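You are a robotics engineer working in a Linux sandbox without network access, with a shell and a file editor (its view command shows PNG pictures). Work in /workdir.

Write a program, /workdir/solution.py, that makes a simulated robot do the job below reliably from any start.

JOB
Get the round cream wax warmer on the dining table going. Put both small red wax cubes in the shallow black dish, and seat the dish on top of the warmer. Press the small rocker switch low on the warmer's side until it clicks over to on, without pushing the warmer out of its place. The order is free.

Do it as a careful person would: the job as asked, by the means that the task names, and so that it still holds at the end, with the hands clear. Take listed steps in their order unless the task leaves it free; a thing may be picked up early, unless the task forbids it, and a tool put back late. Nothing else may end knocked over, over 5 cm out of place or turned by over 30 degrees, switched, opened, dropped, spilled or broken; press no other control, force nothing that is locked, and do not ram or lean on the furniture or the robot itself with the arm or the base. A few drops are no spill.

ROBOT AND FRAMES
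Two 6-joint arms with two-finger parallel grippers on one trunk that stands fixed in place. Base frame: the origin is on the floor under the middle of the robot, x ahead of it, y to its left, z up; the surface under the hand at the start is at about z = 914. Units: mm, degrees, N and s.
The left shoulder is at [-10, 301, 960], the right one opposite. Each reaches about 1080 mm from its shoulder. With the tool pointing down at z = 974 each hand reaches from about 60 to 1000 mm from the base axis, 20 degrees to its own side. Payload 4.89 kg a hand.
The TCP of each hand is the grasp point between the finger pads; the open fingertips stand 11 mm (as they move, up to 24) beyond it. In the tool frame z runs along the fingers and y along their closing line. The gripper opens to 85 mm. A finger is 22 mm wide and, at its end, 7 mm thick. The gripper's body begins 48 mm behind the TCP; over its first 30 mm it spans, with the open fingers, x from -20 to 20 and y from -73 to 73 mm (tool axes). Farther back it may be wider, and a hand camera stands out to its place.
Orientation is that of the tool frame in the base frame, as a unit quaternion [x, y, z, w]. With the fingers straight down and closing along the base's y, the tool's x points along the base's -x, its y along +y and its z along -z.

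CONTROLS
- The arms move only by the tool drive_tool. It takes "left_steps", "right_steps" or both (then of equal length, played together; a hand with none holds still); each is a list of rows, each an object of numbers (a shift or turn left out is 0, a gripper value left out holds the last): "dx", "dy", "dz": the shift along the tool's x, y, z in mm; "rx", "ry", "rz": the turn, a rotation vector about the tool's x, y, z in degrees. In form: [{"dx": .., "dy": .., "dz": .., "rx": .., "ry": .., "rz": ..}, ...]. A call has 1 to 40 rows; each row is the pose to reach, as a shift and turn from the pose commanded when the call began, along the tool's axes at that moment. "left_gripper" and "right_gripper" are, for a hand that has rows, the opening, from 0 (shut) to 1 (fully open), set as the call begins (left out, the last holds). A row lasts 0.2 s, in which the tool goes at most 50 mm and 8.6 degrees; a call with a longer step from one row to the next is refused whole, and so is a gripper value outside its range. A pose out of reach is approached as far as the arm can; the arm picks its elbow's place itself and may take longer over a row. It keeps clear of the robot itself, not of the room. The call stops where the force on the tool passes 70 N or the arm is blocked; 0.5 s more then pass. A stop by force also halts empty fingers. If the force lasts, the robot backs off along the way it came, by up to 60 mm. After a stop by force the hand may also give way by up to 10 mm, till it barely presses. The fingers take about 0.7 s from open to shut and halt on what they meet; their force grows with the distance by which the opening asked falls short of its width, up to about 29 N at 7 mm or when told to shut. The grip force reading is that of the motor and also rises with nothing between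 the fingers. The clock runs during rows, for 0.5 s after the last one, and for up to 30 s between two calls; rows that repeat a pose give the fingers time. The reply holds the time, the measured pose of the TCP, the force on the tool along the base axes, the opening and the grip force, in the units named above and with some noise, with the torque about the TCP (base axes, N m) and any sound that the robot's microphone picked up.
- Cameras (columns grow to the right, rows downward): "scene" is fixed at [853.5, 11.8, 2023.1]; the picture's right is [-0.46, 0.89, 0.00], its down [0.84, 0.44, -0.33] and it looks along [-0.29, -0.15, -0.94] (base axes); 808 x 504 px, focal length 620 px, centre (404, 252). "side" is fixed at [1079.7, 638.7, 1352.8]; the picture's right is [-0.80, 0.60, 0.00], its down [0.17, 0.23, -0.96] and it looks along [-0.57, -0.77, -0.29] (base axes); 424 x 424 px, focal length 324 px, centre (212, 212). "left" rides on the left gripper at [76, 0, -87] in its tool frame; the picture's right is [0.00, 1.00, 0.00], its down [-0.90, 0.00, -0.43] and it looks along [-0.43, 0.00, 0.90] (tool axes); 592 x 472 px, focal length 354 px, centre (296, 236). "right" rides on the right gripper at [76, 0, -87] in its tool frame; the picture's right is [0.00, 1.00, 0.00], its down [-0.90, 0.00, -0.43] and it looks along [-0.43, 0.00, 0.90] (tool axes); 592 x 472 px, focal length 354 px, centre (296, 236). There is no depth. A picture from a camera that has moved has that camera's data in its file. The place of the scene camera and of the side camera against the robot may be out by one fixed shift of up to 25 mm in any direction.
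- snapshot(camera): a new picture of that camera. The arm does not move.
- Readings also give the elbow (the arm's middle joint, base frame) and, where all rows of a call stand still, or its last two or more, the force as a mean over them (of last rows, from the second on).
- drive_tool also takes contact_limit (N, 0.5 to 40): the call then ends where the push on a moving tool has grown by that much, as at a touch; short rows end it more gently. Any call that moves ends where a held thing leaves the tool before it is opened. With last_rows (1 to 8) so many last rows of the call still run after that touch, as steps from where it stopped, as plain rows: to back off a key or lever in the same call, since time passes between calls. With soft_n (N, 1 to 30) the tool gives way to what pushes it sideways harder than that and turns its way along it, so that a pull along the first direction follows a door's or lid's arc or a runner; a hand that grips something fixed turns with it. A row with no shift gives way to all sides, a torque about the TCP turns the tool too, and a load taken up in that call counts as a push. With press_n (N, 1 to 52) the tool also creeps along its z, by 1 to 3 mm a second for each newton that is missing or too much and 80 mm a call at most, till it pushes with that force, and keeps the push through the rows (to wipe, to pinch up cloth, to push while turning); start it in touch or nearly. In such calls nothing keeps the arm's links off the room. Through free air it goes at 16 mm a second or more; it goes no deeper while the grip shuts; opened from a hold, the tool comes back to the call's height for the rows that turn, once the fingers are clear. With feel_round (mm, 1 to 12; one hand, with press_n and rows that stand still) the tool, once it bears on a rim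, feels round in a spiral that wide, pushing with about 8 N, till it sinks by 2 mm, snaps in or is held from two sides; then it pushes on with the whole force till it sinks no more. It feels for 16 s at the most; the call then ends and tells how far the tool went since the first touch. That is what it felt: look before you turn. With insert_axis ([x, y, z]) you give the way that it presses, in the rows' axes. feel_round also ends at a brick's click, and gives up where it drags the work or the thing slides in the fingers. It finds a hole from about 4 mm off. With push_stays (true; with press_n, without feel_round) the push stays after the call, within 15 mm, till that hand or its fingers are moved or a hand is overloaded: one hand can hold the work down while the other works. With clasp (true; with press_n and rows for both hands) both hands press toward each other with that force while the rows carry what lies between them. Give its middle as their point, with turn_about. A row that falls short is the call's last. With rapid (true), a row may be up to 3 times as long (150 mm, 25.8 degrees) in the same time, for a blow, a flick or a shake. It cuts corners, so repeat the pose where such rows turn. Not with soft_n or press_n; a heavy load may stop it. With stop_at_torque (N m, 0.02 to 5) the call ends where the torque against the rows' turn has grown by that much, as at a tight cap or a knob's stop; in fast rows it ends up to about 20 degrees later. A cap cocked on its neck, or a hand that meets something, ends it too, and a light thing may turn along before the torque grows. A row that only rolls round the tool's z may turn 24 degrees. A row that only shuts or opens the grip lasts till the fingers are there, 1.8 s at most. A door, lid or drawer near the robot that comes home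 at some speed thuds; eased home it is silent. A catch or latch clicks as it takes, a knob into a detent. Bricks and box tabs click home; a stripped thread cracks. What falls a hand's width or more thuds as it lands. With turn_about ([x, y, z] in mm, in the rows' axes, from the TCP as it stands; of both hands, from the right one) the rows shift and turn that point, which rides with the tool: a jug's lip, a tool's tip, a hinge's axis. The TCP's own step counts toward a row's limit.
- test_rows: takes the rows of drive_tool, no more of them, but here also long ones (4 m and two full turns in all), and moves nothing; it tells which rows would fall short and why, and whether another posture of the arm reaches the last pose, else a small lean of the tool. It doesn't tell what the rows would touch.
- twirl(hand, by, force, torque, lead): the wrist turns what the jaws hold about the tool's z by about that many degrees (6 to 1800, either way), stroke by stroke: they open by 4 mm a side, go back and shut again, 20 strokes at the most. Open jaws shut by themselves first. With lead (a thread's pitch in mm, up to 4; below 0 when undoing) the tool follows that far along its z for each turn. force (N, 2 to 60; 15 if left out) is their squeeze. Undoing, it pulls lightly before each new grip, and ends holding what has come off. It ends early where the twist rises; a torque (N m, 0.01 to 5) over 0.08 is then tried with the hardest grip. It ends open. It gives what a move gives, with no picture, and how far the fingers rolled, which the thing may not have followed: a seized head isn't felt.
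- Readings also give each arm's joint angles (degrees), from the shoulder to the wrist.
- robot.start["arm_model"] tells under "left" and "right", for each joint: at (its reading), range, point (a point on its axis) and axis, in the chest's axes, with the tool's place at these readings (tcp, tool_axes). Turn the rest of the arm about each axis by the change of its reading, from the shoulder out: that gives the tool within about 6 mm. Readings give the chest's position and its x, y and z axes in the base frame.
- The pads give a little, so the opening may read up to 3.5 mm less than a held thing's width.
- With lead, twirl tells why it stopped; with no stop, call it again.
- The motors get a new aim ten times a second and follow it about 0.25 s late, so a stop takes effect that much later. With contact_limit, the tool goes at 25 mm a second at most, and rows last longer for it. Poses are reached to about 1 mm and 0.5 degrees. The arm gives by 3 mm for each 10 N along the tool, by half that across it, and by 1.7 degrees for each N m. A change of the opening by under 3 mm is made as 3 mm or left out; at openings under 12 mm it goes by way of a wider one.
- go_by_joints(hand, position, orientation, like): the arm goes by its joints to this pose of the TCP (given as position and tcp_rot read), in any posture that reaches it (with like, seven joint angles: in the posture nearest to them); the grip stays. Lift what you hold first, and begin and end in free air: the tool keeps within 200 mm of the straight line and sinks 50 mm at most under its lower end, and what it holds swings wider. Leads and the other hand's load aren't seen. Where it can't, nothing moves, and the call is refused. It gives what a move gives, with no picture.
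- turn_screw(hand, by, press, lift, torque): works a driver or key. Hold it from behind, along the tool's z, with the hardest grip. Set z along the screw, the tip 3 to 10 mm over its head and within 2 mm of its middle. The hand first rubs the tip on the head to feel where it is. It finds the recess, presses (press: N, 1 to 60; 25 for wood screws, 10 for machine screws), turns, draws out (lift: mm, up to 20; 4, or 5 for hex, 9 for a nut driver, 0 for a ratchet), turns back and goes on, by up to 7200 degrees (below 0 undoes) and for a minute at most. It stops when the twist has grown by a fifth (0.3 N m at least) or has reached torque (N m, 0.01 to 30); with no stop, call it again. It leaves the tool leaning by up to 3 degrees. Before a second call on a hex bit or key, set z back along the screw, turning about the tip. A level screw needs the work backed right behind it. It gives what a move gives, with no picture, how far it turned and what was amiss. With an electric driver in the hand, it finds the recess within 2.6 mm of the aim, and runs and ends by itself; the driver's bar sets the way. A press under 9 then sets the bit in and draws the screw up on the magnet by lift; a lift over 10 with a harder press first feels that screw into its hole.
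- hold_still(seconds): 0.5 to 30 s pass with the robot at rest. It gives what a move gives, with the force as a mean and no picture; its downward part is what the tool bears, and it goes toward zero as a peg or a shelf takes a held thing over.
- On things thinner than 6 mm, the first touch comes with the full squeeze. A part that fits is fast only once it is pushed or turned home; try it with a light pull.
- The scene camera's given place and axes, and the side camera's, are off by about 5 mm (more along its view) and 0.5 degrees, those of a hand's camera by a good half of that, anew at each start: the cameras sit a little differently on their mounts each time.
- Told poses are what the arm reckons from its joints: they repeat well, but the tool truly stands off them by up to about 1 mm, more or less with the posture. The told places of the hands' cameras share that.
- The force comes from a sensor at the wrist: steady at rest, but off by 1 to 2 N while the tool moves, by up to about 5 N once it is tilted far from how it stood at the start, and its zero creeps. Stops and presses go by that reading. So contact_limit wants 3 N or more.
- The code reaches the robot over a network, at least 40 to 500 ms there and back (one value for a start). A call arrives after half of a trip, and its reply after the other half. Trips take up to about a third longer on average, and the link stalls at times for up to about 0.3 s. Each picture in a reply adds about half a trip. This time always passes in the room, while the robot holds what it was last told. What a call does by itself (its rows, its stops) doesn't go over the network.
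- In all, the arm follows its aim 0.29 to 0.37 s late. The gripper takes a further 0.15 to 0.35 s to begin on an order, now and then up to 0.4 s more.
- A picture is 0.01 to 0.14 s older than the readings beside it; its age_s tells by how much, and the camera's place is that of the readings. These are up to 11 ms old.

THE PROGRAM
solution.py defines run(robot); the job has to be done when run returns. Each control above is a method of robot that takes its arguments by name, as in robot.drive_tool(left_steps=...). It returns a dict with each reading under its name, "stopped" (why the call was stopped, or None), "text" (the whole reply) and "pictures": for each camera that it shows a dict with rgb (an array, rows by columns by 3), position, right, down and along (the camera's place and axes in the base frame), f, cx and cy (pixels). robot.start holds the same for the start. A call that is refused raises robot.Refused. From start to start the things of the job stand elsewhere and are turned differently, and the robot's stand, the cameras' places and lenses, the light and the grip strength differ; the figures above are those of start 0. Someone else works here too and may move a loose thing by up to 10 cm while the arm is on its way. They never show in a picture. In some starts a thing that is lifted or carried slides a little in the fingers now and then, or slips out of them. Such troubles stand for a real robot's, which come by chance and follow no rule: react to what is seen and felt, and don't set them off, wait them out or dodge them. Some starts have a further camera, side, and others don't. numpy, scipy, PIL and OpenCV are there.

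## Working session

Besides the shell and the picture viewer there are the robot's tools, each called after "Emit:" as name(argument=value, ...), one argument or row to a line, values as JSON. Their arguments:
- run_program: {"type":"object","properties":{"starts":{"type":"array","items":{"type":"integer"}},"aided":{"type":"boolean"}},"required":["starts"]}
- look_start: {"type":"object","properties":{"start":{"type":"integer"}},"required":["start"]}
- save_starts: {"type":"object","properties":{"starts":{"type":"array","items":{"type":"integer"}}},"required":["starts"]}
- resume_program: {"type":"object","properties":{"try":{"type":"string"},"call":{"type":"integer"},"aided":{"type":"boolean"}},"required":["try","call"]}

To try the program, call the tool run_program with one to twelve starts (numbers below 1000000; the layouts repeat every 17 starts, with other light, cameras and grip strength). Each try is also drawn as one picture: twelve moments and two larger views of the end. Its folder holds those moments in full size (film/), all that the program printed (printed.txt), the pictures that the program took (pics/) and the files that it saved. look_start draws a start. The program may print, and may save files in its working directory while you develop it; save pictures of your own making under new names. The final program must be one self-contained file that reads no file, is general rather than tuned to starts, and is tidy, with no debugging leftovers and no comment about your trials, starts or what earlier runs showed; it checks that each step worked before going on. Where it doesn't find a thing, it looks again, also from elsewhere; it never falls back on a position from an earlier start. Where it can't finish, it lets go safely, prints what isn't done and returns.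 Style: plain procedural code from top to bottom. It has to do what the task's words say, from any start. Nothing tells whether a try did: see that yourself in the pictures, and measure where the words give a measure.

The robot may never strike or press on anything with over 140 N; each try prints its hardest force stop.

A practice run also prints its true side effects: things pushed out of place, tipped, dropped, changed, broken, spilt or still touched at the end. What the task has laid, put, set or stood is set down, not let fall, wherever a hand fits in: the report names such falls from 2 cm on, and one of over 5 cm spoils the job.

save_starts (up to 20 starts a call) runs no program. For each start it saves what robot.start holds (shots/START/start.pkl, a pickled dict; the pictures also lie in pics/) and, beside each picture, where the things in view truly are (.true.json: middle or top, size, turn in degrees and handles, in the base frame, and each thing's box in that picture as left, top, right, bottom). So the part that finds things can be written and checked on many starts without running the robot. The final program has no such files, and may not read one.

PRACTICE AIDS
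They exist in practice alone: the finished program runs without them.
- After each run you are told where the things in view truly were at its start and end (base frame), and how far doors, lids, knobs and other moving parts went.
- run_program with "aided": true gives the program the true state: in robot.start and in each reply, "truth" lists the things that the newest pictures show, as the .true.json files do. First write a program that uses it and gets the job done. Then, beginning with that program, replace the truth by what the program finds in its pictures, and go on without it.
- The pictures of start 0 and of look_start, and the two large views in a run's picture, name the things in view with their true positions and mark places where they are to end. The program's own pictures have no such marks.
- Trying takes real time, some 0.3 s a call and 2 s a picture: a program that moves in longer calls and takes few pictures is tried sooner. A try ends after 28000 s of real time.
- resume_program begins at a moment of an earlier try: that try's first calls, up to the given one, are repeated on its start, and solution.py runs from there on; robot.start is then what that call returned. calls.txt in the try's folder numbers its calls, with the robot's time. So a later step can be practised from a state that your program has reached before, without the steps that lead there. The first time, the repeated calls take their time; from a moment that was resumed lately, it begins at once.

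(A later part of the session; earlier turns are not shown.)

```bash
    return np.array(job.now[hand + "_position"], float), Rotation.from_quat(job.now[hand + "_tcp_rot"]).as_matrix()


def hand_stance(job, hand):
    place, axes = hand_pose(job, hand)
    _, _, z, w = Rotation.from_matrix(axes @ TOOL_DOWN).as_quat()
    yaw = 2 * np.degrees(np.arctan2(z, w))
    sway, back, _ = Rotation.from_matrix(turned(-yaw * UP) @ axes @ TOOL_DOWN).as_rotvec(degrees=True)
    return unwound(job, hand, np.append(place, (yaw, -back, sway)))


def send(job, hand, rows, opening=None, **options):
    """One drive_tool call, its rows given as shift and turn. Tells whether it was stopped."""
    options[hand + "_steps"] = [dict(zip(("dx", "dy", "dz", "rx", "ry", "rz"), map(float, row))) for row in rows]
    if opening is not None:
        options[hand + "_gripper"] = min(opening / 85, 1.0)
    job.now = job.robot.drive_tool(**options)
    if job.load and job.now[hand + "_opening"] < job.load.least_opening:
        name = job.load.name
        unload(job)
        raise Setback(f"the {name} slipped out of the fingers")
    return bool(job.now["stopped"])


def rows_through(job, hand, stances):
    place, axes = hand_pose(job, hand)
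    turns = Rotation.from_matrix(axes.T @ tool_axes(stances[:, 3:])).as_rotvec(degrees=True)
    return np.hstack([(stances[:, :3] - place) @ axes, turns])


def set_opening(job, hand, opening):
    send(job, hand, np.zeros((2, 6)), opening)
    return job.now[hand + "_opening"]


def glide(job, hand, goal, opening=None):
    """Go straight to a stance, easing in and out; slower with a load."""
    start, goal = hand_stance(job, hand), unwound(job, hand, goal)
    pace = 28 if job.load else 44
    count = 1 + 1.5 * max(np.linalg.norm((goal - start)[:3]) / pace, np.linalg.norm((goal - start)[3:]) / 6)
    legs = int(np.ceil(count / 37))
    share = np.linspace(0, 1, int(np.ceil(count / legs)) + 1)[1:]
    share = np.append(share ** 2 * (3 - 2 * share), 1)
    for leg in range(legs):
        stances = start + (leg + share[:, None]) / legs * (goal - start)
        if send(job, hand, rows_through(job, hand, stances), opening):
            raise Setback(f"the {hand} arm was stopped: {job.now['stopped']}")
    if np.linalg.norm(hand_pose(job, hand)[0] - goal[:3]) > 8:
        raise Setback(f"the {hand} arm fell short")


def feel(job, hand, goal, pace=2.0):
    """Creep straight to a stance. Tells whether something was touched on the way."""
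    start, goal = hand_stance(job, hand), unwound(job, hand, goal)
    count = int(np.clip(np.linalg.norm((goal - start)[:3]) / pace, 2, 40))
    return send(job, hand, rows_through(job, hand, np.linspace(start, goal, count + 1)[1:]), contact_limit=TOUCH)


def travel(job, hand, goal, opening=None):
    """Go to a stance by the lowest way that is clear, once the other arm is out of the way."""
    if job.hand == other(hand):
        park(job)
    job.hand = hand
    start, goal = hand_stance(job, hand), unwound(job, hand, goal)
    ways = [[start, goal]]
    for level, inset in itertools.product(np.append(max(start[2], goal[2]), TABLE + np.arange(90, 340, 40)), (0, 0.25)):
        bends = [start + share * (goal - start) for share in (inset, 1 - inset)]
        if level >= max(start[2], goal[2]):
            ways.append([start, *(shifted(bend, (level - bend[2]) * UP) for bend in bends), goal])
    widest = max(job.now[hand + "_opening"], opening or 0)
    for way in ways:
        stances = np.vstack([np.linspace(a, b, 30) for a, b in zip(way, way[1:])])
        gaps = room(job, hand, stances, widest, obstacles(job), job.load, spare=6)
        if gaps.min() > max(min(15, gaps[0], gaps[-1]) - 2, -30):
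            for previous, stop in zip(way, way[1:]):
                if np.abs(stop - previous).max() > 0.5 or stop is goal:
                    glide(job, hand, stop, opening)
            return
    raise Setback(f"the {hand} arm has no clear way")


def park_stance(arm):
    return np.array([arm.points[0, 0] + 310, 0.95 * arm.points[0, 1], TABLE + 340, 0, 0, 0])


def park(job):
    if job.hand:
        travel(job, job.hand, park_stance(job.arms[job.hand]), FULLY_OPEN)
        job.hand = None
EOF
cat > src/d_job.py <<'EOF'


# ---------------------------------------------------------------- looking

def snap(job, hand):
    """A picture from a hand's camera, with the gripper and any cube in it masked."""
    view = make_view(job.robot.snapshot(camera=hand)["pictures"][hand], job.mounts[hand])
    place, axes = hand_pose(job, hand)
    parts = gripper_parts(job.now[hand + "_opening"])
    if job.load and job.load.name == "cube":
        parts.append(job.load.offset + corners((-19, 19), (-14, 14), (-25, 7)))
    for part in parts:
        hide(view, place + part @ axes.T)
    return view


def views_of(job, place, distance=120, hand=None):
    """Close pictures of a place from above, each from another side and from higher up."""
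    used = []
    for extra in (0, 50, 70):
        options = []
        for arm in [job.hand] if job.load else HANDS:
            angles = corners(facing(job, arm, place) + np.arange(-90, 91, 30), (0, 12, 24, 36, 48), (0,))
            stances = stance_at(place, angles, (15, 0, distance + extra))
            costs = angles[:, 1] + 40 * (hand == other(arm)) + sum(200 * (abs(wrap(angles[:, 0] - yaw)) < 45) for yaw in used)
            options += choose(job, arm, stances, costs, room(job, arm, stances, FULLY_OPEN, obstacles(job), job.load), 40)
        if options:
            arm, stance = cheapest(options, "a view")
            used.append(stance[3])
            travel(job, arm, stance, None if job.load else FULLY_OPEN)
            yield snap(job, arm)


def wide_views(job):
    """Pictures of the whole table: from the scene camera, then from hands held high over it."""
    park(job)
    view = make_view(job.robot.snapshot(camera="scene")["pictures"]["scene"])
    job.bystanders = [place for place, width in red_blobs(view) if width > 45]
    job.loose = loose_cubes_in(job, view)
    yield view
    for hand, side in zip(HANDS, (1, -1)):
        for x, y, lean in ((480, 90, 0), (700, 110, 15), (740, 330, 15), (480, 330, 0)):
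            travel(job, hand, np.array([x, side * y, TABLE + 300, 0, lean, 0]), FULLY_OPEN)
            yield snap(job, hand)


def loose_cubes_in(job, view):
    """Rough cubes for the small red things that a wide picture shows outside the dish."""
    taken = job.bystanders + ([job.dish.place] if job.dish else [])
    blobs = sorted(red_blobs(view), key=lambda blob: abs(blob[1] - CUBE_WIDTH))
    return [SimpleNamespace(place=place, yaw=0.0) for place, width in blobs
            if 12 < width < 45 and all(apart(place, thing) > 55 for thing in taken)]


def see_cubes(job, view, near):
    """Note the cubes that lie on the table round a place, and give them, nearest first."""
    found = [cube for cube in find_cubes(view, at_height(near, TABLE), 135)
             if job.dish is None or apart(cube.place, job.dish.place) > DISH_RADIUS]
    job.loose = found + [old for old in job.loose if apart(old.place, near) > 60
                         and all(apart(old.place, cube.place) > 45 for cube in found)]
    return found


def see_dish(job, view, near):
    """Note the dish round a place, the cubes in it and those beside it. Tells whether it is there."""
    place = find_dish(view, near, 125 if near[2] < TABLE + 1 else 45)
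    if place is not None:
        job.dish = SimpleNamespace(place=place)
        job.inside = find_cubes(view, place + DISH_FLOOR * UP, DISH_RADIUS - 12)[:2]
        if not on_warmer(job):
            see_cubes(job, view, place)
    return place is not None


def on_warmer(job):
    return job.dish.place[2] > TABLE + 1


def warmer_top(job):
    return job.warmer + WARMER_HEIGHT * UP


def locate_warmer(job):
    for wide in wide_views(job):
        job.warmer = guess = find_warmer(wide, np.array([750, 0, TABLE + 50]), 700)
        if guess is not None:
            job.dish_guesses = spot_dishes(wide)
            for view in views_of(job, guess + 45 * UP, 175):
                place = find_warmer(view, guess, 150)
                if place is not None:
                    job.warmer = place
                    return
    job.warmer = None
    raise Setback("the warmer is not to be seen")


def dish_guesses(job):
    if job.dish:
        yield job.dish.place
    while job.dish_guesses:
        yield job.dish_guesses.pop(0)
    job.dish, job.inside = None, []
    for count, wide in enumerate(wide_views(job)):
        yield from spot_dishes(wide)
        if count == 0:
            yield warmer_top(job)


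def locate_dish(job):
    """Take a close look at the dish and at what is in it; look twice if a cube seems to be missing."""
    expected = len(job.inside)
    for guess in dish_guesses(job):
        seen = False
        for view in itertools.islice(views_of(job, guess), 2):
            seen = see_dish(job, view, guess) or seen
            if seen and len(job.inside) >= expected:
                break
        if seen:
            return
    raise Setback("the dish is not to be seen")


def cube_guesses(job):
    yield from sorted(job.loose, key=lambda cube: apart(cube.place, job.dish.place))
    for wide in wide_views(job):
        yield from loose_cubes_in(job, wide)


def locate_cube(job):
    """A cube that lies on the table, from a close look."""
    for guess in cube_guesses(job):
        options = cube_grips(job, guess)
        hand = cheapest(options, "the cube")[0] if options else None
        for view in itertools.islice(views_of(job, guess.place, hand=hand), 2):
            found = see_cubes(job, view, guess.place)
            if found:
                return found[0]
    raise Setback("a cube is not to be seen")


# ---------------------------------------------------------------- holding and setting down

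def make_load(name, place, stance):
    """A cube or the dish as it rides in the hand when it is gripped at a place in a stance."""
    if name == "cube":
        middles, radius = place + 8 * UP + 6.5 * unit(stance[3] + np.arange(45, 360, 90)), 8
    else:
        middles, radius = place + 10 * UP + (DISH_RADIUS - 9) * unit(np.arange(0, 360, 24)), 10
    axes = tool_axes(stance[3:])
    return SimpleNamespace(name=name, offset=(place - stance[:3]) @ axes, tilt=stance[4:],
                           balls=np.insert((middles - stance[:3]) @ axes, 3, radius, 1),
                           least_opening=14 if name == "cube" else 2.5,
                           release=CUBE_RELEASE if name == "cube" else DISH_OPENING)


def load_place(job):
    place, axes = hand_pose(job, job.hand)
    return place + axes @ job.load.offset


def load_stances(load, places, yaws):
    """The stances that hold a load level at the places, with these yaws."""
    return stance_at(places, np.column_stack([yaws, np.tile(load.tilt, (len(yaws), 1))]), load.offset)


def grip(job, hand, name, place, widest):
    """Shut the fingers on a thing and lift it, if the opening shows that it is between them."""
    stance = hand_stance(job, hand)
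    load = make_load(name, place, stance)
    if not load.least_opening < set_opening(job, hand, 0) < widest:
        set_opening(job, hand, CUBE_OPENING if name == "cube" else DISH_OPENING)
        raise Setback(f"the fingers did not get the {name}")
    job.load = load
    if name == "dish":
        job.dish, job.inside = None, []
    glide(job, hand, shifted(stance, CARRY * UP))


def unload(job):
    """The hand is empty now: note where its load is to be looked for."""
    place, name, job.load = load_place(job), job.load.name, None
    if name == "dish":
        seated = apart(place, job.warmer) < DISH_RADIUS
        job.dish = SimpleNamespace(place=at_height(place, warmer_top(job)[2] if seated else TABLE))
    elif job.dish is None or apart(place, job.dish.place) > DISH_RADIUS:
        job.loose.append(SimpleNamespace(place=at_height(place, TABLE), yaw=hand_stance(job, job.hand)[3]))


def lower(job, goal):
    """Lower the load onto what is under it. Gives how far above the goal it touched."""
    travel(job, job.hand, shifted(goal, (CARRY - 6) * UP))
    height = np.inf
    for _ in range(3):
        if not feel(job, job.hand, shifted(goal, -8 * UP), 1.5):
            glide(job, job.hand, shifted(goal, CARRY * UP))
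            raise Setback(f"there is nothing under the {job.load.name}")
        previous, height = height, hand_stance(job, job.hand)[2] - goal[2]
        if height < 4 or previous - height < 2:
            break
    return height


def release(job):
    opening = job.load.release
    unload(job)
    set_opening(job, job.hand, opening)
    glide(job, job.hand, backed(hand_stance(job, job.hand), HOVER))


def set_aside(job):
    """Set the load down on a free part of the table that both hands reach with ease."""
    spots = corners((580, 640, 700), np.arange(-120, 121, 60), (TABLE,)).repeat(7, 0)
    yaws = facing(job, job.hand, spots) + np.tile(np.arange(-120, 121, 40), len(spots) // 7)
    stances = load_stances(job.load, spots, yaws)
    gaps = room(job, job.hand, stances, job.load.release, obstacles(job), job.load)
    _, goal = cheapest(choose(job, job.hand, stances, 0.08 * apart(spots, load_place(job)), gaps, 50), "a free spot")
    lower(job, goal)
    release(job)


def let_go(job):
    """After a setback: set down what is held and draw the hand back."""
    if job.load:
        try:
            set_aside(job)
        except Setback:
            while job.load and load_place(job)[2] > TABLE - 5:
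                if feel(job, job.hand, shifted(hand_stance(job, job.hand), -40 * UP)):
                    release(job)
    elif job.hand:
        feel(job, job.hand, backed(hand_stance(job, job.hand), 30), 5.0)


# ---------------------------------------------------------------- the cubes

def cube_grip(place, angles):
    """Stances with the fingertips round a cube, just clear of what it lies on."""
    low_corner = 11 * np.sin(np.radians(angles[..., 1:2]))
    return stance_at(place + (2.5 + low_corner) * UP, angles, (0, 0, fingertip(CUBE_WIDTH)))


def slots(job, hand, load):
    """The best stance for setting a held cube into the dish, to one side of its middle."""
    if load.tilt[0] > 15:
        return []
    yaws, offsets, _ = corners(np.arange(0, 360, 15), (-21, -16, 16, 21), (0,)).T
    floor = job.dish.place + DISH_FLOOR * UP
    stances = load_stances(load, floor + offsets[:, None] * unit(yaws), yaws)
    posts = obstacles(job, job.dish.place[2])
    gaps = np.minimum(*(room(job, hand, shifted(stances, lift * UP), CUBE_RELEASE, posts, load) for lift in (0, HOVER)))
    costs = np.abs(offsets) + 0.1 * np.abs(wrap(yaws - facing(job, hand, floor)))
    return choose(job, hand, stances, costs, gaps, 6)


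def cube_grips(job, cube):
    """The best grips on a cube; those from which it can go straight into the dish come cheaper."""
    options, posts = [], obstacles(job, cube.place[2], cube)
    for hand, lean in itertools.product(HANDS, (0, 12, 24, 36, 46)):
        angles = corners(cube.yaw + np.arange(0, 360, 90), (lean,), (0,))
        grips = cube_grip(cube.place, angles)
        gaps = np.minimum(*(room(job, hand, backed(grips, back), CUBE_OPENING, posts) for back in (0, HOVER + 10)))
        if gaps.max() > 0:
            direct = slots(job, hand, make_load("cube", cube.place, grips[0]))
            costs = lean + 100 * (not direct) + 0.1 * np.abs(wrap(angles[:, 0] - facing(job, hand, cube.place)))
            options += choose(job, hand, grips, costs, gaps)
    return options


def follow_cube(job, cube):
    """Look at a cube again. Gives it as it lies now, and whether that is where it was."""
    if cube in job.inside:
        found = find_cubes(snap(job, job.hand), cube.place, DISH_RADIUS)
        job.inside = found[:1]
    else:
        found = see_cubes(job, snap(job, job.hand), cube.place)
    return (found[0], apart(found[0].place, cube.place) < 4) if found else (None, False)


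def take_cube(job, cube):
    for _ in range(6):
        hand, stance = cheapest(cube_grips(job, cube), "the cube")
        travel(job, hand, backed(stance, HOVER), CUBE_OPENING)
        cube, still = follow_cube(job, cube)
        if still:
            stance = cube_grip(cube.place, stance[3:] + (wrap(cube.yaw - stance[3], 90), 0, 0))
            glide(job, hand, backed(stance, 25))
            if not feel(job, hand, stance, 3.0):
                cube, still = follow_cube(job, cube)
                if still:
                    job.loose, job.inside = ([c for c in cubes if c is not cube] for cubes in (job.loose, job.inside))
                    grip(job, hand, "cube", cube.place, CUBE_RELEASE - 3)
                    return
            glide(job, hand, backed(stance, HOVER))
        cube = cube or locate_cube(job)
    raise Setback("the cube could not be taken")


def follow_dish(job):
    """Look at the dish again, from elsewhere if need be. Tells whether it is where it was."""
    before = job.dish.place
    if see_dish(job, snap(job, job.hand), before):
        return apart(job.dish.place, before) < 4
    if not any(see_dish(job, view, before) for view in views_of(job, before, 150)):
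        raise Setback("the dish is not where it was")
    return False


def dish_is_still(job):
    """With the fingers down at the dish: whether its rim is where it was seen."""
    place = find_dish(snap(job, job.hand), job.dish.place, 15)
    return place is not None and apart(place, job.dish.place) < 4


def put_in_dish(job):
    hand = job.hand
    for _ in range(6):
        _, slot = cheapest(slots(job, hand, job.load), "the dish")
        travel(job, hand, stance_at(job.dish.place, slot[3:], (35, 0, 85)))
        if follow_dish(job):
            _, slot = cheapest(slots(job, hand, job.load), "the dish")
            if lower(job, slot) < 10 and dish_is_still(job):
                job.inside.append(SimpleNamespace(place=load_place(job), yaw=slot[3]))
                release(job)
                return
            glide(job, hand, shifted(slot, HOVER * UP))
    raise Setback("the cube could not be set into the dish")


def add_cube(job):
    """Bring a cube into the dish; by way of the table if the hand that gets it can't reach the dish."""
    in_the_way = [cube for cube in job.inside if apart(cube.place, job.dish.place) < 8]
    for _ in range(3):
        take_cube(job, in_the_way.pop() if in_the_way else locate_cube(job))
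        if slots(job, job.hand, job.load):
            put_in_dish(job)
            return
        set_aside(job)
    raise Setback("no hand gets a cube into the dish")


# ---------------------------------------------------------------- the dish

def dish_pinch(place, angles):
    """Stances with one finger inside the dish's wall and one outside, both along its slope."""
    inward = unit(angles[..., 0] + 90 * np.sign(angles[..., 2]))
    return stance_at(place - (DISH_RADIUS - 5) * inward + 6.3 * UP, angles, (0, 0, fingertip(8)))


def dish_pinches(job, hands):
    options, posts = [], obstacles(job, job.dish.place[2], job.dish)
    angles = corners(np.arange(0, 360, 10), (0,), (-DISH_FLARE, DISH_FLARE))
    pinches = dish_pinch(job.dish.place, angles)
    for hand in hands:
        gaps = np.minimum(*(room(job, hand, backed(pinches, back), DISH_OPENING, posts) for back in (0, HOVER + 10)))
        off_side = wrap(bearing(job.dish.place - pinches[:, :3]) - facing(job, hand, job.dish.place))
        off_yaw = wrap(angles[:, 0] - facing(job, hand, job.dish.place))
        options += choose(job, hand, pinches, 0.1 * np.abs(off_side) + 0.05 * np.abs(off_yaw), gaps, 12)
    return options


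def take_dish(job, hands):
    for _ in range(6):
        hand, stance = cheapest(dish_pinches(job, hands), "the dish")
        travel(job, hand, backed(stance, HOVER), DISH_OPENING)
        if follow_dish(job):
            hand, stance = cheapest(dish_pinches(job, [hand]), "the dish")
            travel(job, hand, backed(stance, 25))
            if not feel(job, hand, stance, 2.5) and dish_is_still(job):
                grip(job, hand, "dish", job.dish.place, 13)
                return
            glide(job, hand, backed(stance, HOVER))
    raise Setback("the dish could not be taken")


def check_warmer(job, view):
    """Correct the warmer's place from a picture of it with the dish on top."""
    place, share = fit_warmer([view], job.warmer, slack=(60, 60, 0.1))
    if share > 0.3:
        job.warmer = place


def seat_dish(job):
    """Carry the held dish low to the warmer, lift it over and set it on the middle of the top."""
    hand, yaws = job.hand, np.arange(0, 360, 10)
    seats = load_stances(job.load, warmer_top(job), yaws)
    gaps = room(job, hand, shifted(seats, CARRY * UP), DISH_OPENING, obstacles(job), job.load)
    off_side = wrap(bearing(job.warmer - seats[:, :3]) - bearing(job.warmer))
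    _, seat = cheapest(choose(job, hand, seats, 0.5 * np.abs(off_side), gaps), "the warmer's top")
    if apart(load_place(job), job.warmer) > 230:
        beside = at_height(job.warmer - 175 * unit(bearing(job.warmer)), TABLE + CARRY)
        travel(job, hand, stance_at(beside, seat[3:], job.load.offset))
    for _ in range(4):
        lower(job, seat)
        view = snap(job, hand)
        check_warmer(job, view)
        place = find_dish(view, at_height(load_place(job), warmer_top(job)[2]), 25)
        if place is None or apart(place, job.warmer) < SEAT_TOLERANCE / 2:
            break
        seat = shifted(seat, warmer_top(job) - place)
    release(job)


def load_warmer(job):
    """Step by step, and checking each step on the dish, until it sits on the warmer with both cubes."""
    warmer_hand = min(HANDS, key=lambda hand: apart(job.arms[hand].points[0], job.warmer))
    for _ in range(10):
        locate_dish(job)
        over = np.append(job.dish.place + 90 * UP, (facing(job, warmer_hand, job.dish.place), 0, 0))
        handy = on_warmer(job) or solve_arm(job.arms[warmer_hand], over[None])[1][0] > 18
        if len(job.inside) < 2 and handy:
            add_cube(job)
        elif on_warmer(job) and apart(job.dish.place, job.warmer) < SEAT_TOLERANCE:
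            return
        elif len(job.inside) == 2 and dish_pinches(job, [warmer_hand]):
            take_dish(job, [warmer_hand])
            seat_dish(job)
        else:
            take_dish(job, HANDS)
            set_aside(job)
    raise Setback("the dish keeps needing more work")


# ---------------------------------------------------------------- the switch

def side_view(job, azimuth, distance, lean):
    """A picture of the warmer's side from a compass angle, or None if the arm has no room there."""
    spot = job.warmer + PIVOT_RADIUS * unit(azimuth) + PIVOT_HEIGHT * UP
    stance = stance_at(spot, (azimuth + 180, lean, 0), (0, 0, distance))
    if room(job, job.hand, stance[None], FULLY_OPEN, obstacles(job))[0] < 3:
        return None
    travel(job, job.hand, stance, FULLY_OPEN)
    return snap(job, job.hand)


def locate_switch(job):
    """Look at the warmer's side from pairs of places until the switch shows, then from right before it."""
    for turns in ((-20, 20), (55, 20), (-55, -20), (90, 55), (-90, -55)):
        views = [side_view(job, bearing(-job.warmer) + turn, 135, 48) for turn in turns]
        views = [view for view in views if view]
        switch = find_switch(views, job.warmer) if views else None
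        front = side_view(job, switch.azimuth, 75, 54) if switch and switch.score > 0.45 else None
        if front:
            switch = find_switch(views + [front], job.warmer)
            if switch.score > 0.5:
                return switch
    raise Setback("the switch is not to be seen")


def switch_on(job):
    """Press the lever over with a finger on either side of it, so that the warmer takes no push."""
    switch = locate_switch(job)
    if switch.angle > LEVER_ON - 6:
        return
    hand, outward = job.hand, unit(switch.azimuth)
    hold = stance_at(switch.pivot + 4 * outward + UP, (switch.azimuth + 180, 64, 0), (-11, 0, fingertip(8) - 1))
    glide(job, hand, shifted(hold, 30 * outward), LEVER_OPENING)
    feel(job, hand, hold, 1.5)
    if np.linalg.norm(hand_pose(job, hand)[0] - hold[:3]) > 4 or not 2.5 < set_opening(job, hand, 0) < 9:
        set_opening(job, hand, LEVER_OPENING)
        glide(job, hand, shifted(hold, 30 * outward))
        raise Setback("the fingers did not get the switch")
    place, axes = hand_pose(job, hand)
    hinge = unit(switch.azimuth - 90) @ axes
    swing = np.linspace(0, LEVER_ON - LEVER_OFF + 3, 9)[1:, None] * np.append((0, 0, 0), hinge)
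    send(job, hand, swing, turn_about=[float(v) for v in (switch.pivot + UP - place) @ axes])
    clicked = "click" in str(job.now.get("heard"))
    set_opening(job, hand, LEVER_OPENING)
    glide(job, hand, shifted(hand_stance(job, hand), 110 * outward + 10 * UP))
    after = find_switch([snap(job, hand)], job.warmer)
    if not (after.angle > LEVER_ON - 8 if after.score > 0.5 else clicked):
        raise Setback("the switch did not stay on")


# ---------------------------------------------------------------- the job

def begin(robot):
    """What the program knows and keeps track of; both hands end up parked with their cameras measured."""
    job = SimpleNamespace(robot=robot, now=robot.start, arms={}, mounts={}, parked_balls={}, hand=None, load=None,
                          warmer=None, dish=None, dish_guesses=[], inside=[], loose=[], bystanders=[])
    for hand in HANDS:
        arm = job.arms[hand] = read_arm(robot.start, hand)
        stances = park_stance(arm)[None]
        middles, radii = arm_balls(solve_arm(arm, stances)[0], stances)
        job.parked_balls[hand] = middles[0], radii
        job.mounts[hand] = fit_mount(robot.start["pictures"][hand], hand_pose(job, hand))
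    for hand in HANDS:
        glide(job, hand, park_stance(job.arms[hand]), FULLY_OPEN)
        if job.mounts[hand] is None:
            mount = fit_mount(robot.snapshot(camera=hand)["pictures"][hand], hand_pose(job, hand))
            job.mounts[hand] = np.zeros(6) if mount is None else mount
    return job


def run(robot):
    job = begin(robot)
    steps = [(locate_warmer, "finding the warmer"),
             (load_warmer, "putting both cubes in the dish and seating it on the warmer"),
             (switch_on, "switching the warmer on")]
    setbacks = 0
    while steps and setbacks < 10:
        try:
            steps[0][0](job)
            steps.pop(0)
        except (Setback, robot.Refused) as trouble:
            setbacks += 1
            print(f"Setback: {trouble}")
            try:
                let_go(job)
            except (Setback, robot.Refused) as trouble:
                print(f"Setback while letting go: {trouble}")
    print("Not done: " + "; ".join(name for _, name in steps) if steps else "Done: the warmer is loaded and on.")
EOF
cat > src/z_dev.py <<'EOF'


# ================= DEV LOGGING (not in the final file)
import time as _time, functools as _ft
np.set_printoptions(precision=1, suppress=True, linewidth=220)
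_S = dict(calls=0, pics=0, depth=0, last={})
class _Spy:
    def __init__(s, r): s._r = r; s.start = r.start; s.Refused = r.Refused; _truth(r.start)
    def drive_tool(s, **k):
        o = s._r.drive_tool(**k); _S['calls'] += 1
        h = 'left' if 'left_steps' in k else 'right'
        print('  '*_S['depth'] + f"#{_S['calls']} t={o['clock']:.1f} {h[0].upper()} n={len(k[h+'_steps'])} at", np.array(o[h+'_position']), 'F', np.array(o[h+'_ft_force']), 'op', o[h+'_opening'], 'c' if 'contact_limit' in k else '', (o['stopped'] or '')[:90], o.get('heard') or '')
        _truth(o); return o
    def snapshot(s, **k):
        o = s._r.snapshot(**k); _S['calls'] += 1; _S['pics'] += 1
        print('  '*_S['depth'] + f"#{_S['calls']} PIC {_S['pics']} {k['camera']}"); _truth(o); return o
def _truth(o):
    t = o.get('truth')
    if t:
        print('  '*_S['depth'] + '   truth:', '; '.join(f"{x['name'].replace('wax ','')} {x['centre']}" + (f" z{x['foot_top_z']} y{x['yaw']}" if 'foot_top_z' in x else f" now {x.get('now')}") for x in t if x['name'] in ('wax cube','wax dish','wax warmer','wax warmer switch')))
def _fmt(v):
    if isinstance(v, SimpleNamespace): return '<' + ' '.join(f"{k}={_fmt(x)}" for k, x in vars(v).items() if k in ('place','yaw','score','pivot','azimuth','angle')) + '>'
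    if isinstance(v, (list, tuple)): return '[' + ', '.join(_fmt(x) for x in v) + ']'
    if isinstance(v, (float, np.floating)): return f"{v:.2f}"
    return str(v)
def _wrap(name, enter):
    f = globals()[name]
    @_ft.wraps(f)
    def g(*a, **k):
        if enter: print('  '*_S['depth'] + '>' + name); _S['depth'] += 1
        t = _time.process_time()
        try: r = f(*a, **k)
        finally:
            if enter: _S['depth'] -= 1
        if r is not None or not enter: print('  '*_S['depth'] + f" {name} -> {_fmt(r)} ({_time.process_time()-t:.2f}s)")
        return r
    globals()[name] = g
for _n in ('locate_warmer','locate_dish','locate_cube','take_cube','put_in_dish','take_dish','seat_dish','set_aside','let_go','locate_switch','switch_on','park','lower','release','grip'):
    if _n in globals(): _wrap(_n, True)
for _n in ('find_cubes','find_dish','find_warmer','find_switch','spot_dishes','red_blobs','fit_mount','cheapest'):
    if _n in globals(): _wrap(_n, False)
_run = run
def run(robot):
    _run(_Spy(robot))
EOF
cat > build.sh <<'EOF'
#!/bin/bash
cd /workdir
cat src/a_head.py src/b_vision.py src/c_motion.py src/d_job.py > final.py
if [ "$1" = dev ]; then cat final.py src/z_dev.py > solution.py; else cp final.py solution.py; fi
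python -m pyflakes final.py 2>/dev/null; python -c "import ast;ast.parse(open('solution.py').read())"; wc -l solution.py
EOF
chmod +x build.sh; head -c 300 src/b_vision.py | cat -A | head -5; ./build.sh dev
cat > t4.py <<'EOF'
import pickle,json,time,numpy as np,sys
from final import *
import final as F
np.set_printoptions(precision=1,suppress=True,linewidth=200)
for i in range(17):
    s=pickle.load(open(f'shots/{i}/start.pkl','rb'))
    job=SimpleNamespace(now=dict(s),arms={},parked_balls={},hand=None,load=None,warmer=None,dish=None,inside=[],loose=[],bystanders=[])
    for hand in HANDS:
        arm = job.arms[hand] = read_arm(s, hand)
        stances = park_stance(arm)[None]
        middles, radii = arm_balls(solve_arm(arm, stances)[0], stances)
        job.parked_balls[hand] = middles[0], radii
    if i==0: print(job.parked_balls)
    T=json.load(open(f'shots/{i}/pics/000_scene.true.json'))['things']
    for o in T:
        if o['name']=='wax cube': job.loose.append(SimpleNamespace(place=at_height(o['centre'],914.),yaw=o['yaw']))
        if o['name']=='wax dish': job.dish=SimpleNamespace(place=at_height(o['centre'],914.))
        if o['name']=='wax warmer': job.warmer=at_height(o['centre'],977.)
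    job.bystanders=[p for p,w in red_blobs(make_view(s['pictures']['scene'])) if w>45]
    over = np.append(job.dish.place + 90 * UP, (facing(job, 'right', job.dish.place), 0, 0))
    print(i,'dish',job.dish.place,'handy',solve_arm(job.arms['right'], over[None])[1],'candle',job.bystanders)
    for c in job.loose:
        t=time.time(); o=cube_grips(job,c); b=min(o,key=lambda x:x[0]); print('   cube',c.place,round(b[0]),b[1],b[2],round(time.time()-t,2))
    print('   pinch',[(round(b[0]),b[1],b[2]) for b in dish_pinches(job,HANDS)])
    for sw in (16,-16):
        ld=make_load('dish',job.dish.place,dish_pinch(job.dish.place,np.array([0,0,sw])))
        yaws=np.arange(0,360,10); seats=load_stances(ld,warmer_top(job),yaws)
        gaps=room(job,'right',shifted(seats,CARRY*UP),18,obstacles(job),ld)
        if i<3: print('   seats',sw,[(int(wrap(y+90*np.sign(sw))),int(g)) for y,g in zip(yaws,gaps) if g>-100])
    out=[]
    for az,d,l in [(bearing(-job.warmer)+t,135,48) for t in (-90,-55,-20,20,55,90)]+[(160,75,54)]:
        spot = job.warmer + PIVOT_RADIUS * unit(az) + PIVOT_HEIGHT * UP
        st = stance_at(spot, (az + 180, l, 0), (0, 0, d))
        out.append(room(job,'right',st[None],85,obstacles(job))[0])
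    print('   side',np.array(out))
EOF
python t4.py
```

```text
$
# ---------------------------------------------------------------- pictures$
$
def make_view(picture, mount=np.zeros(6)):$
    """A picture with its camera; mount is the camera's shift and turn along its own axes."""$
1225 solution.py
{'left': (array([[-105.8,  346.6, 1344.4],
       [  62.2,  413.3, 1420.2],
       [ 230.2,  480.1, 1496. ],
       [ 277. ,  362.1, 1496. ],
       [ 370. ,  399. , 1496. ],
       [ 370. ,  399. , 1429. ],
       [ 370. ,  399. , 1379. ],
       [ 370. ,  399. , 1339. ],
       [ 294. ,  399. , 1351. ],
       [ 370. ,  445. , 1312. ],
       [ 370. ,  353. , 1312. ]]), array([65, 50, 58, 58, 58, 45, 45, 40, 30, 25, 25])), 'right': (array([[-105.8, -346.6, 1344.3],
       [  62.1, -413.4, 1420.2],
       [ 230.1, -480.1, 1496.1],
       [ 277. , -362.1, 1496.1],
       [ 370. , -399. , 1496. ],
       [ 370. , -399. , 1429. ],
       [ 370. , -399. , 1379. ],
       [ 370. , -399. , 1339. ],
       [ 294. , -399. , 1351. ],
       [ 370. , -353. , 1312. ],
       [ 370. , -445. , 1312. ]]), array([65, 50, 58, 58, 58, 45, 45, 40, 30, 25, 25]))}
0 dish [431. 189. 914.] handy [69.1] candle []
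   cube [640. 131. 914.] 10 left [640.  131.  940.6 350.    0.    0. ] 0.32
   cube [664.  54. 914.] 11 right [664.   54.  940.6 396.    0.    0. ] 0.33
   pinch [(15, 'left', array([431. , 235.7, 943.8,   0. ,   0. , -16. ])), (14, 'right', array([431. , 142.3, 943.8,   0. ,   0. ,  16. ]))]
   seats 16 [(90, -90), (-70, 32), (-60, 32), (-50, 32), (-40, 32), (-30, 32), (-20, 32), (-10, 24), (0, 8), (10, -7), (20, -23), (30, -38), (40, -52), (50, -64), (60, -74), (70, -82), (80, -87)]
   seats -16 [(-90, 32), (-80, 32), (-70, 32), (-60, 32), (-50, 32), (-40, 32), (-30, 32), (-20, 32), (-10, 24), (0, 8), (10, -7), (20, -23), (30, -38), (40, -52), (50, -64)]
   side [  -inf   84.9   84.9   44.3 -103.7 -233.3   47.7]
1 dish [ 716. -201.  914.] handy [73.8] candle [array([1054.9, -199.4,  914. ])]
   cube [507. 155. 914.] 12 right [507.  155.  940.6  49.    0.    0. ] 0.34
   cube [635. -92. 914.] 13 right [635.  -92.  940.6 407.    0.    0. ] 0.34
   pinch [(15, 'left', array([ 716. , -154.3,  943.8,    0. ,    0. ,  -16. ])), (16, 'right', array([ 716. , -247.7,  943.8,    0. ,    0. ,   16. ]))]
   seats 16 [(-70, 32), (-60, 32), (-50, 32), (-40, 32), (-30, 32), (-20, 32), (-10, 31), (0, 14), (10, -1), (20, -17), (30, -32), (40, -46), (50, -58), (60, -68)]
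   seats -16 [(-70, 32), (-60, 32), (-50, 32), (-40, 32), (-30, 32), (-20, 32), (-10, 31), (0, 14), (10, -1), (20, -17), (30, -32), (40, -46)]
   side [  -inf   82.4   84.9   57.6  -94.8 -227.6   47.7]
2 dish [ 677. -116.  914.] handy [74.5] candle [array([1147.6,  -40.1,  914. ])]
   cube [821. 150. 914.] 10 left [821.  150.  940.6   1.    0.    0. ] 0.21
   cube [762. -42. 914.] 10 right [762.  -42.  940.6  21.    0.    0. ] 0.29
   pinch [(15, 'left', array([677. , -69.3, 943.8,   0. ,   0. , -16. ])), (16, 'right', array([ 677. , -162.7,  943.8,    0. ,    0. ,   16. ]))]
   seats 16 [(-50, 32), (-40, 32), (-30, 32), (-20, 32), (-10, 29), (0, 12), (10, -3), (20, -19), (30, -35), (40, -49)]
   seats -16 [(-50, 32), (-40, 32), (-30, 32), (-20, 32), (-10, 29), (0, 12), (10, -3), (20, -19), (30, -35), (40, -49)]
   side [  -inf   -inf   84.9   48.8 -107.7 -237.    47.7]
3 dish [435. -33. 914.] handy [61.1] candle []
   cube [ 600. -112.  914.] 12 left [ 600.  -112.   940.6  -10.     0.     0. ] 0.32
   cube [ 713. -324.  914.] 11 right [ 713.  -324.   940.6  -14.     0.     0. ] 0.22
   pinch [(14, 'left', array([435. ,  13.7, 943.8,   0. ,   0. , -16. ])), (15, 'right', array([435. , -79.7, 943.8,   0. ,   0. ,  16. ]))]
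   side [  -inf   84.9   84.9   44.4 -103.6 -233.3   47.7]
4 dish [785. 157. 914.] handy [-inf] candle [array([1101.6,  -31.7,  914. ])]
   cube [812. 272. 914.] 14 left [812.  272.  940.6  27.    0.    0. ] 0.24
   cube [626. -11. 914.] 14 left [626.  -11.  940.6 -55.    0.    0. ] 0.34
   pinch [(16, 'left', array([785. , 203.7, 943.8,   0. ,   0. , -16. ])), (15, 'right', array([785. , 110.3, 943.8,   0. ,   0. ,  16. ]))]
   side [  -inf   84.9   84.9   35.9 -117.2 -242.9   47.7]
5 dish [691.  24. 914.] handy [54.7] candle [array([1276.7, -149.7,  914. ])]
   cube [740. -89. 914.] 10 right [740.  -89.  940.6  11.    0.    0. ] 0.33
   cube [980. 121. 914.] 136 left [971.7 126.2 943.  328.   24.    0. ] 0.12
   pinch [(15, 'left', array([691. ,  70.7, 943.8,   0. ,   0. , -16. ])), (15, 'right', array([691. , -22.7, 943.8,   0. ,   0. ,  16. ]))]
   side [  -inf   -inf   84.9   28.2 -128.8 -251.4   47.7]
6 dish [ 703. -200.  914.] handy [76.2] candle [array([1116.3, -152.4,  914. ])]
   cube [640. -99. 914.] 16 right [640.  -99.  940.6 332.    0.    0. ] 0.3
   cube [752. 142. 914.] 23 right [747.5 139.9 942.4  25.   12.    0. ] 0.25
   pinch [(15, 'left', array([ 703. , -153.3,  943.8,    0. ,    0. ,  -16. ])), (16, 'right', array([ 703. , -246.7,  943.8,    0. ,    0. ,   16. ]))]
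   side [  -inf   84.9   84.9   57.6  -94.7 -227.5   47.7]
7 dish [ 535. -229.  914.] handy [57.] candle [array([1163.6, -153.7,  914. ])]
   cube [608. 103. 914.] 11 left [608.  103.  940.6 -20.    0.    0. ] 0.29
   cube [885.  67. 914.] 23 left [880.   66.6 942.4   4.   12.    0. ] 0.16
   pinch [(14, 'left', array([ 535. , -182.3,  943.8,    0. ,    0. ,  -16. ])), (16, 'right', array([ 535. , -275.7,  943.8,    0. ,    0. ,   16. ]))]
   side [  -inf   84.9   84.9   36.  -117.2 -243.    47.7]
8 dish [460. 105. 914.] handy [80.] candle []
   cube [754. 163. 914.] 10 left [754.  163.  940.6 352.    0.    0. ] 0.27
   cube [657.  63. 914.] 11 left [657.   63.  940.6 332.    0.    0. ] 0.3
   pinch [(15, 'left', array([460. , 151.7, 943.8,   0. ,   0. , -16. ])), (14, 'right', array([460. ,  58.3, 943.8,   0. ,   0. ,  16. ]))]
   side [  -inf   84.9   84.9   57.7  -94.7 -227.6   47.7]
9 dish [529. -78. 914.] handy [67.7] candle [array([1248. , -189.2,  914. ])]
   cube [ 691. -133.  914.] 10 right [ 691.  -133.   940.6   10.     0.     0. ] 0.33
   cube [827. 253. 914.] 13 left [827.  253.  940.6 -34.    0.    0. ] 0.24
   pinch [(15, 'left', array([529. , -31.3, 943.8,   0. ,   0. , -16. ])), (15, 'right', array([ 529. , -124.7,  943.8,    0. ,    0. ,   16. ]))]
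   side [  -inf   84.9   84.9   67.3  -79.7 -216.8   47.7]
10 dish [ 798. -263.  914.] handy [59.3] candle [array([1151.8, -262.5,  914. ])]
   cube [764. 119. 914.] 26 right [759.1 120.  942.4 -12.   12.    0. ] 0.26
   cube [917.  37. 914.] 122 left [912.2  38.5 942.4 -17.   12.    0. ] 0.16
   pinch [(16, 'right', array([ 798. , -309.7,  943.8,    0. ,    0. ,   16. ]))]
   side [  -inf   -inf   84.9   28.3 -128.8 -251.3   47.7]
11 dish [ 619. -218.  914.] handy [70.] candle []
   cube [601. -46. 914.] 11 right [601.  -46.  940.6  34.    0.    0. ] 0.3
   cube [761. -23. 914.] 12 right [761.  -23.  940.6  38.    0.    0. ] 0.29
   pinch [(15, 'left', array([ 619. , -171.3,  943.8,    0. ,    0. ,  -16. ])), (16, 'right', array([ 619. , -264.7,  943.8,    0. ,    0. ,   16. ]))]
   side [  -inf   84.9   84.9   57.7  -94.6 -227.4   47.7]
12 dish [ 865. -273.  914.] handy [40.] candle []
   cube [591. -30. 914.] 16 right [591.  -30.  940.6  63.    0.    0. ] 0.28
   cube [ 760. -177.  914.] 10 right [ 760.  -177.   940.6   13.     0.     0. ] 0.25
   pinch [(17, 'right', array([ 856.9, -319. ,  943.8,  350. ,    0. ,   16. ]))]
   side [  -inf   -inf   84.9   48.9 -107.7 -237.    47.7]
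13 dish [ 765. -190.  914.] handy [62.5] candle [array([1081.6, -303.6,  914. ])]
   cube [640. 165. 914.] 15 right [640.  165.  940.6  65.    0.    0. ] 0.31
   cube [763.  15. 914.] 13 right [763.   15.  940.6 404.    0.    0. ] 0.31
   pinch [(15, 'left', array([ 765. , -143.3,  943.8,    0. ,    0. ,  -16. ])), (16, 'right', array([ 765. , -236.7,  943.8,    0. ,    0. ,   16. ]))]
   side [  -inf   84.9   84.9   36.  -117.2 -243.    47.7]
14 dish [931.  67. 914.] handy [-inf] candle [array([1317.7, -140. ,  914. ])]
   cube [695.  16. 914.] 23 left [690.   16.8 942.4  -9.   12.    0. ] 0.3
   cube [ 897. -154.  914.] 128 right [ 893.9 -158.   942.4  412.    12.     0. ] 0.15
   pinch [(16, 'left', array([915. , 110.9, 943.8,  20. ,   0. , -16. ])), (17, 'right', array([895.2,  37. , 943.8, 310. ,   0. ,  16. ]))]
   side [  -inf   -inf   84.9   28.3 -128.8 -251.4   47.7]
15 dish [667. -96. 914.] handy [74.5] candle [array([1099.6,  -81.9,  914. ])]
   cube [694. 274. 914.] 14 left [694.  274.  940.6 -40.    0.    0. ] 0.25
   cube [763. 123. 914.] 10 left [763.  123.  940.6 340.    0.    0. ] 0.27
   pinch [(15, 'left', array([667. , -49.3, 943.8,   0. ,   0. , -16. ])), (16, 'right', array([ 667. , -142.7,  943.8,    0. ,    0. ,   16. ]))]
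   side [  -inf   84.9   84.9   36.  -117.2 -243.    47.7]
16 dish [ 774. -276.  914.] handy [65.6] candle [array([1088.9, -319.9,  914. ])]
   cube [467. -50. 914.] 13 right [467.  -50.  940.6  -7.    0.    0. ] 0.3
   cube [ 641. -272.  914.] 16 right [ 641.  -272.   940.6   52.     0.     0. ] 0.25
   pinch [(16, 'left', array([ 750.6, -235.5,  943.8,   30. ,    0. ,  -16. ])), (17, 'right', array([ 765.9, -322. ,  943.8,  350. ,    0. ,   16. ]))]
   side [  -inf   84.9   84.9   35.9 -117.2 -243.    47.7]
```

```bash
cd /workdir && sed -i 's/    if cube in job.inside:/    if cube.place[2] > TABLE + 1:/' src/d_job.py && ./build.sh dev
```

```text
1225 solution.py
```

Emit:
run_program(
  starts=[1],
  aided=true,
)

```text
start 1: the program ran to its end; ended at 150 s after 76 calls; force stops 0; side effects: none; picture: runs/012_start1/film.png
truly, at the start (base frame, mm): wax cube middle [507.0, 155.0, 923.0], turned -41.0 degrees; wax dish middle [716.0, -201.0, 924.0], turned -143.0 degrees; wax cube middle [635.0, -92.0, 923.0], turned 137.0 degrees; wax warmer middle [900.0, -480.0, 1022.0], turned -170.0 degrees; wax warmer switch middle [839.0, -458.0, 1005.0], turned to -0.0 degrees (shut 0.0, open 40.0)
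truly, at the end (base frame, mm): wax cube middle [892.0, -494.0, 1080.0], turned -37.0 degrees; wax dish middle [902.0, -480.0, 1077.0], turned -119.0 degrees; wax cube middle [910.0, -468.0, 1080.0], turned 144.0 degrees; wax warmer middle [901.0, -480.0, 1022.0], turned -171.0 degrees; wax warmer switch middle [840.0, -457.0, 1009.0], turned to 39.7 degrees (shut 0.0, open 40.0); pocket change tin lid middle [893.0, -475.0, 973.0], turned to -0.0 degrees (shut 0.0, open 108.0); pocket change tin middle [891.0, -475.0, 941.0], turned 90.0 degrees; wax warmer plug middle [820.0, -638.0, 1000.0], turned -180.0 degrees; wax warmer cord middle [886.0, -589.0, 960.0]; pillar candle middle [1055.0, -200.0, 959.0], turned 90.0 degrees
truly, parts that move: wax warmer switch turns from 0 (shut) to 40 (open) degrees: -0 at the start, -0 to 39.7 on the way, 39.7 at the end; pocket change tin lid turns from 0 (shut) to 108 (open) degrees: -0 at the start, -0 to -0 on the way, -0 at the end
th: cube [891.0, -493.0, 1080.0] z[1071.0, 1089.0] y-36.0; dish [901.0, -480.0, 1077.0] z[1067.0, 1087.0] y-118.0; cube [908.0, -467.0, 1080.0] z[1071.0, 1089.0] y145.0; warmer [900.0, -480.0, 1022.0] z[977.0, 1067.0] y-170.0; warmer switch [839.0, -458.0, 1005.0] now -0.0
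  #71 t=141.8 R n=19 at [ 817.6 -448.6 1008.3] F [-3.7  1.3  2.3] op 16.1 c  
     truth: cube [891.0, -493.0, 1080.0] z[1071.0, 1089.0] y-36.0; dish [901.0, -480.0, 1077.0] z[1067.0, 1087.0] y-118.0; cube [908.0, -467.0, 1080.0] z[1071.0, 1089.0] y145.0; warmer [900.0, -480.0, 1022.0] z[977.0, 1067.0] y-170.0; warmer switch [839.0, -458.0, 1005.0] now -0.0
  #72 t=143.4 R n=2 at [ 817.3 -448.4 1008.3] F [-1.3  0.8  5. ] op 5.6   
     truth: cube [891.0, -493.0, 1080.0] z[1071.0, 1089.0] y-37.0; dish [901.0, -480.0, 1077.0] z[1067.0, 1088.0] y-119.0; cube [909.0, -467.0, 1080.0] z[1071.0, 1089.0] y144.0; warmer [900.0, -480.0, 1022.0] z[977.0, 1067.0] y-171.0; warmer switch [840.0, -457.0, 1005.0] now -0.0
  #73 t=145.8 R n=8 at [ 824.9 -451.8 1027.7] F [-0.5  0.1  0. ] op 5.6   click
     truth: cube [891.0, -494.0, 1080.0] z[1071.0, 1089.0] y-36.0; dish [902.0, -480.0, 1077.0] z[1067.0, 1087.0] y-119.0; cube [910.0, -468.0, 1080.0] z[1071.0, 1089.0] y145.0; warmer [900.0, -480.0, 1022.0] z[977.0, 1067.0] y-171.0; warmer switch [839.0, -457.0, 1009.0] now 39.7
  #74 t=147.2 R n=2 at [ 824.8 -451.8 1028.6] F [-1.7  0.2  0.3] op 16.1   
     truth: cube [892.0, -494.0, 1080.0] z[1071.0, 1089.0] y-37.0; dish [902.0, -480.0, 1077.0] z[1067.0, 1087.0] y-119.0; cube [910.0, -468.0, 1080.0] z[1071.0, 1089.0] y144.0; warmer [901.0, -480.0, 1022.0] z[977.0, 1067.0] y-171.0; warmer switch [840.0, -457.0, 1009.0] now 39.7
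  #75 t=149.2 R n=6 at [ 721.8 -412.3 1038.5] F [-0.9  0.2  0.7] op 16.1   
     truth: cube [892.0, -494.0, 1080.0] z[1071.0, 1089.0] y-37.0; dish [902.0, -480.0, 1077.0] z[1067.0, 1087.0] y-119.0; cube [910.0, -468.0, 1080.0] z[1071.0, 1089.0] y144.0; warmer [901.0, -480.0, 1022.0] z[977.0, 1067.0] y-171.0; warmer switch [840.0, -457.0, 1009.0] now 39.7
  #76 PIC 24 right
     truth: cube [892.0, -494.0, 1080.0] z[1071.0, 1089.0] y-37.0; dish [902.0, -480.0, 1077.0] z[1067.0, 1087.0] y-119.0; cube [910.0, -468.0, 1080.0] z[1071.0, 1089.0] y144.0; warmer [901.0, -480.0, 1022.0] z[977.0, 1067.0] y-171.0; warmer switch [840.0, -457.0, 1009.0] now 39.7
   find_switch -> <pivot=[ 843.  -457.9 1007.6] azimuth=157.99 angle=20.00 score=0.62> (0.11s)
Done: the warmer is loaded and on.
```

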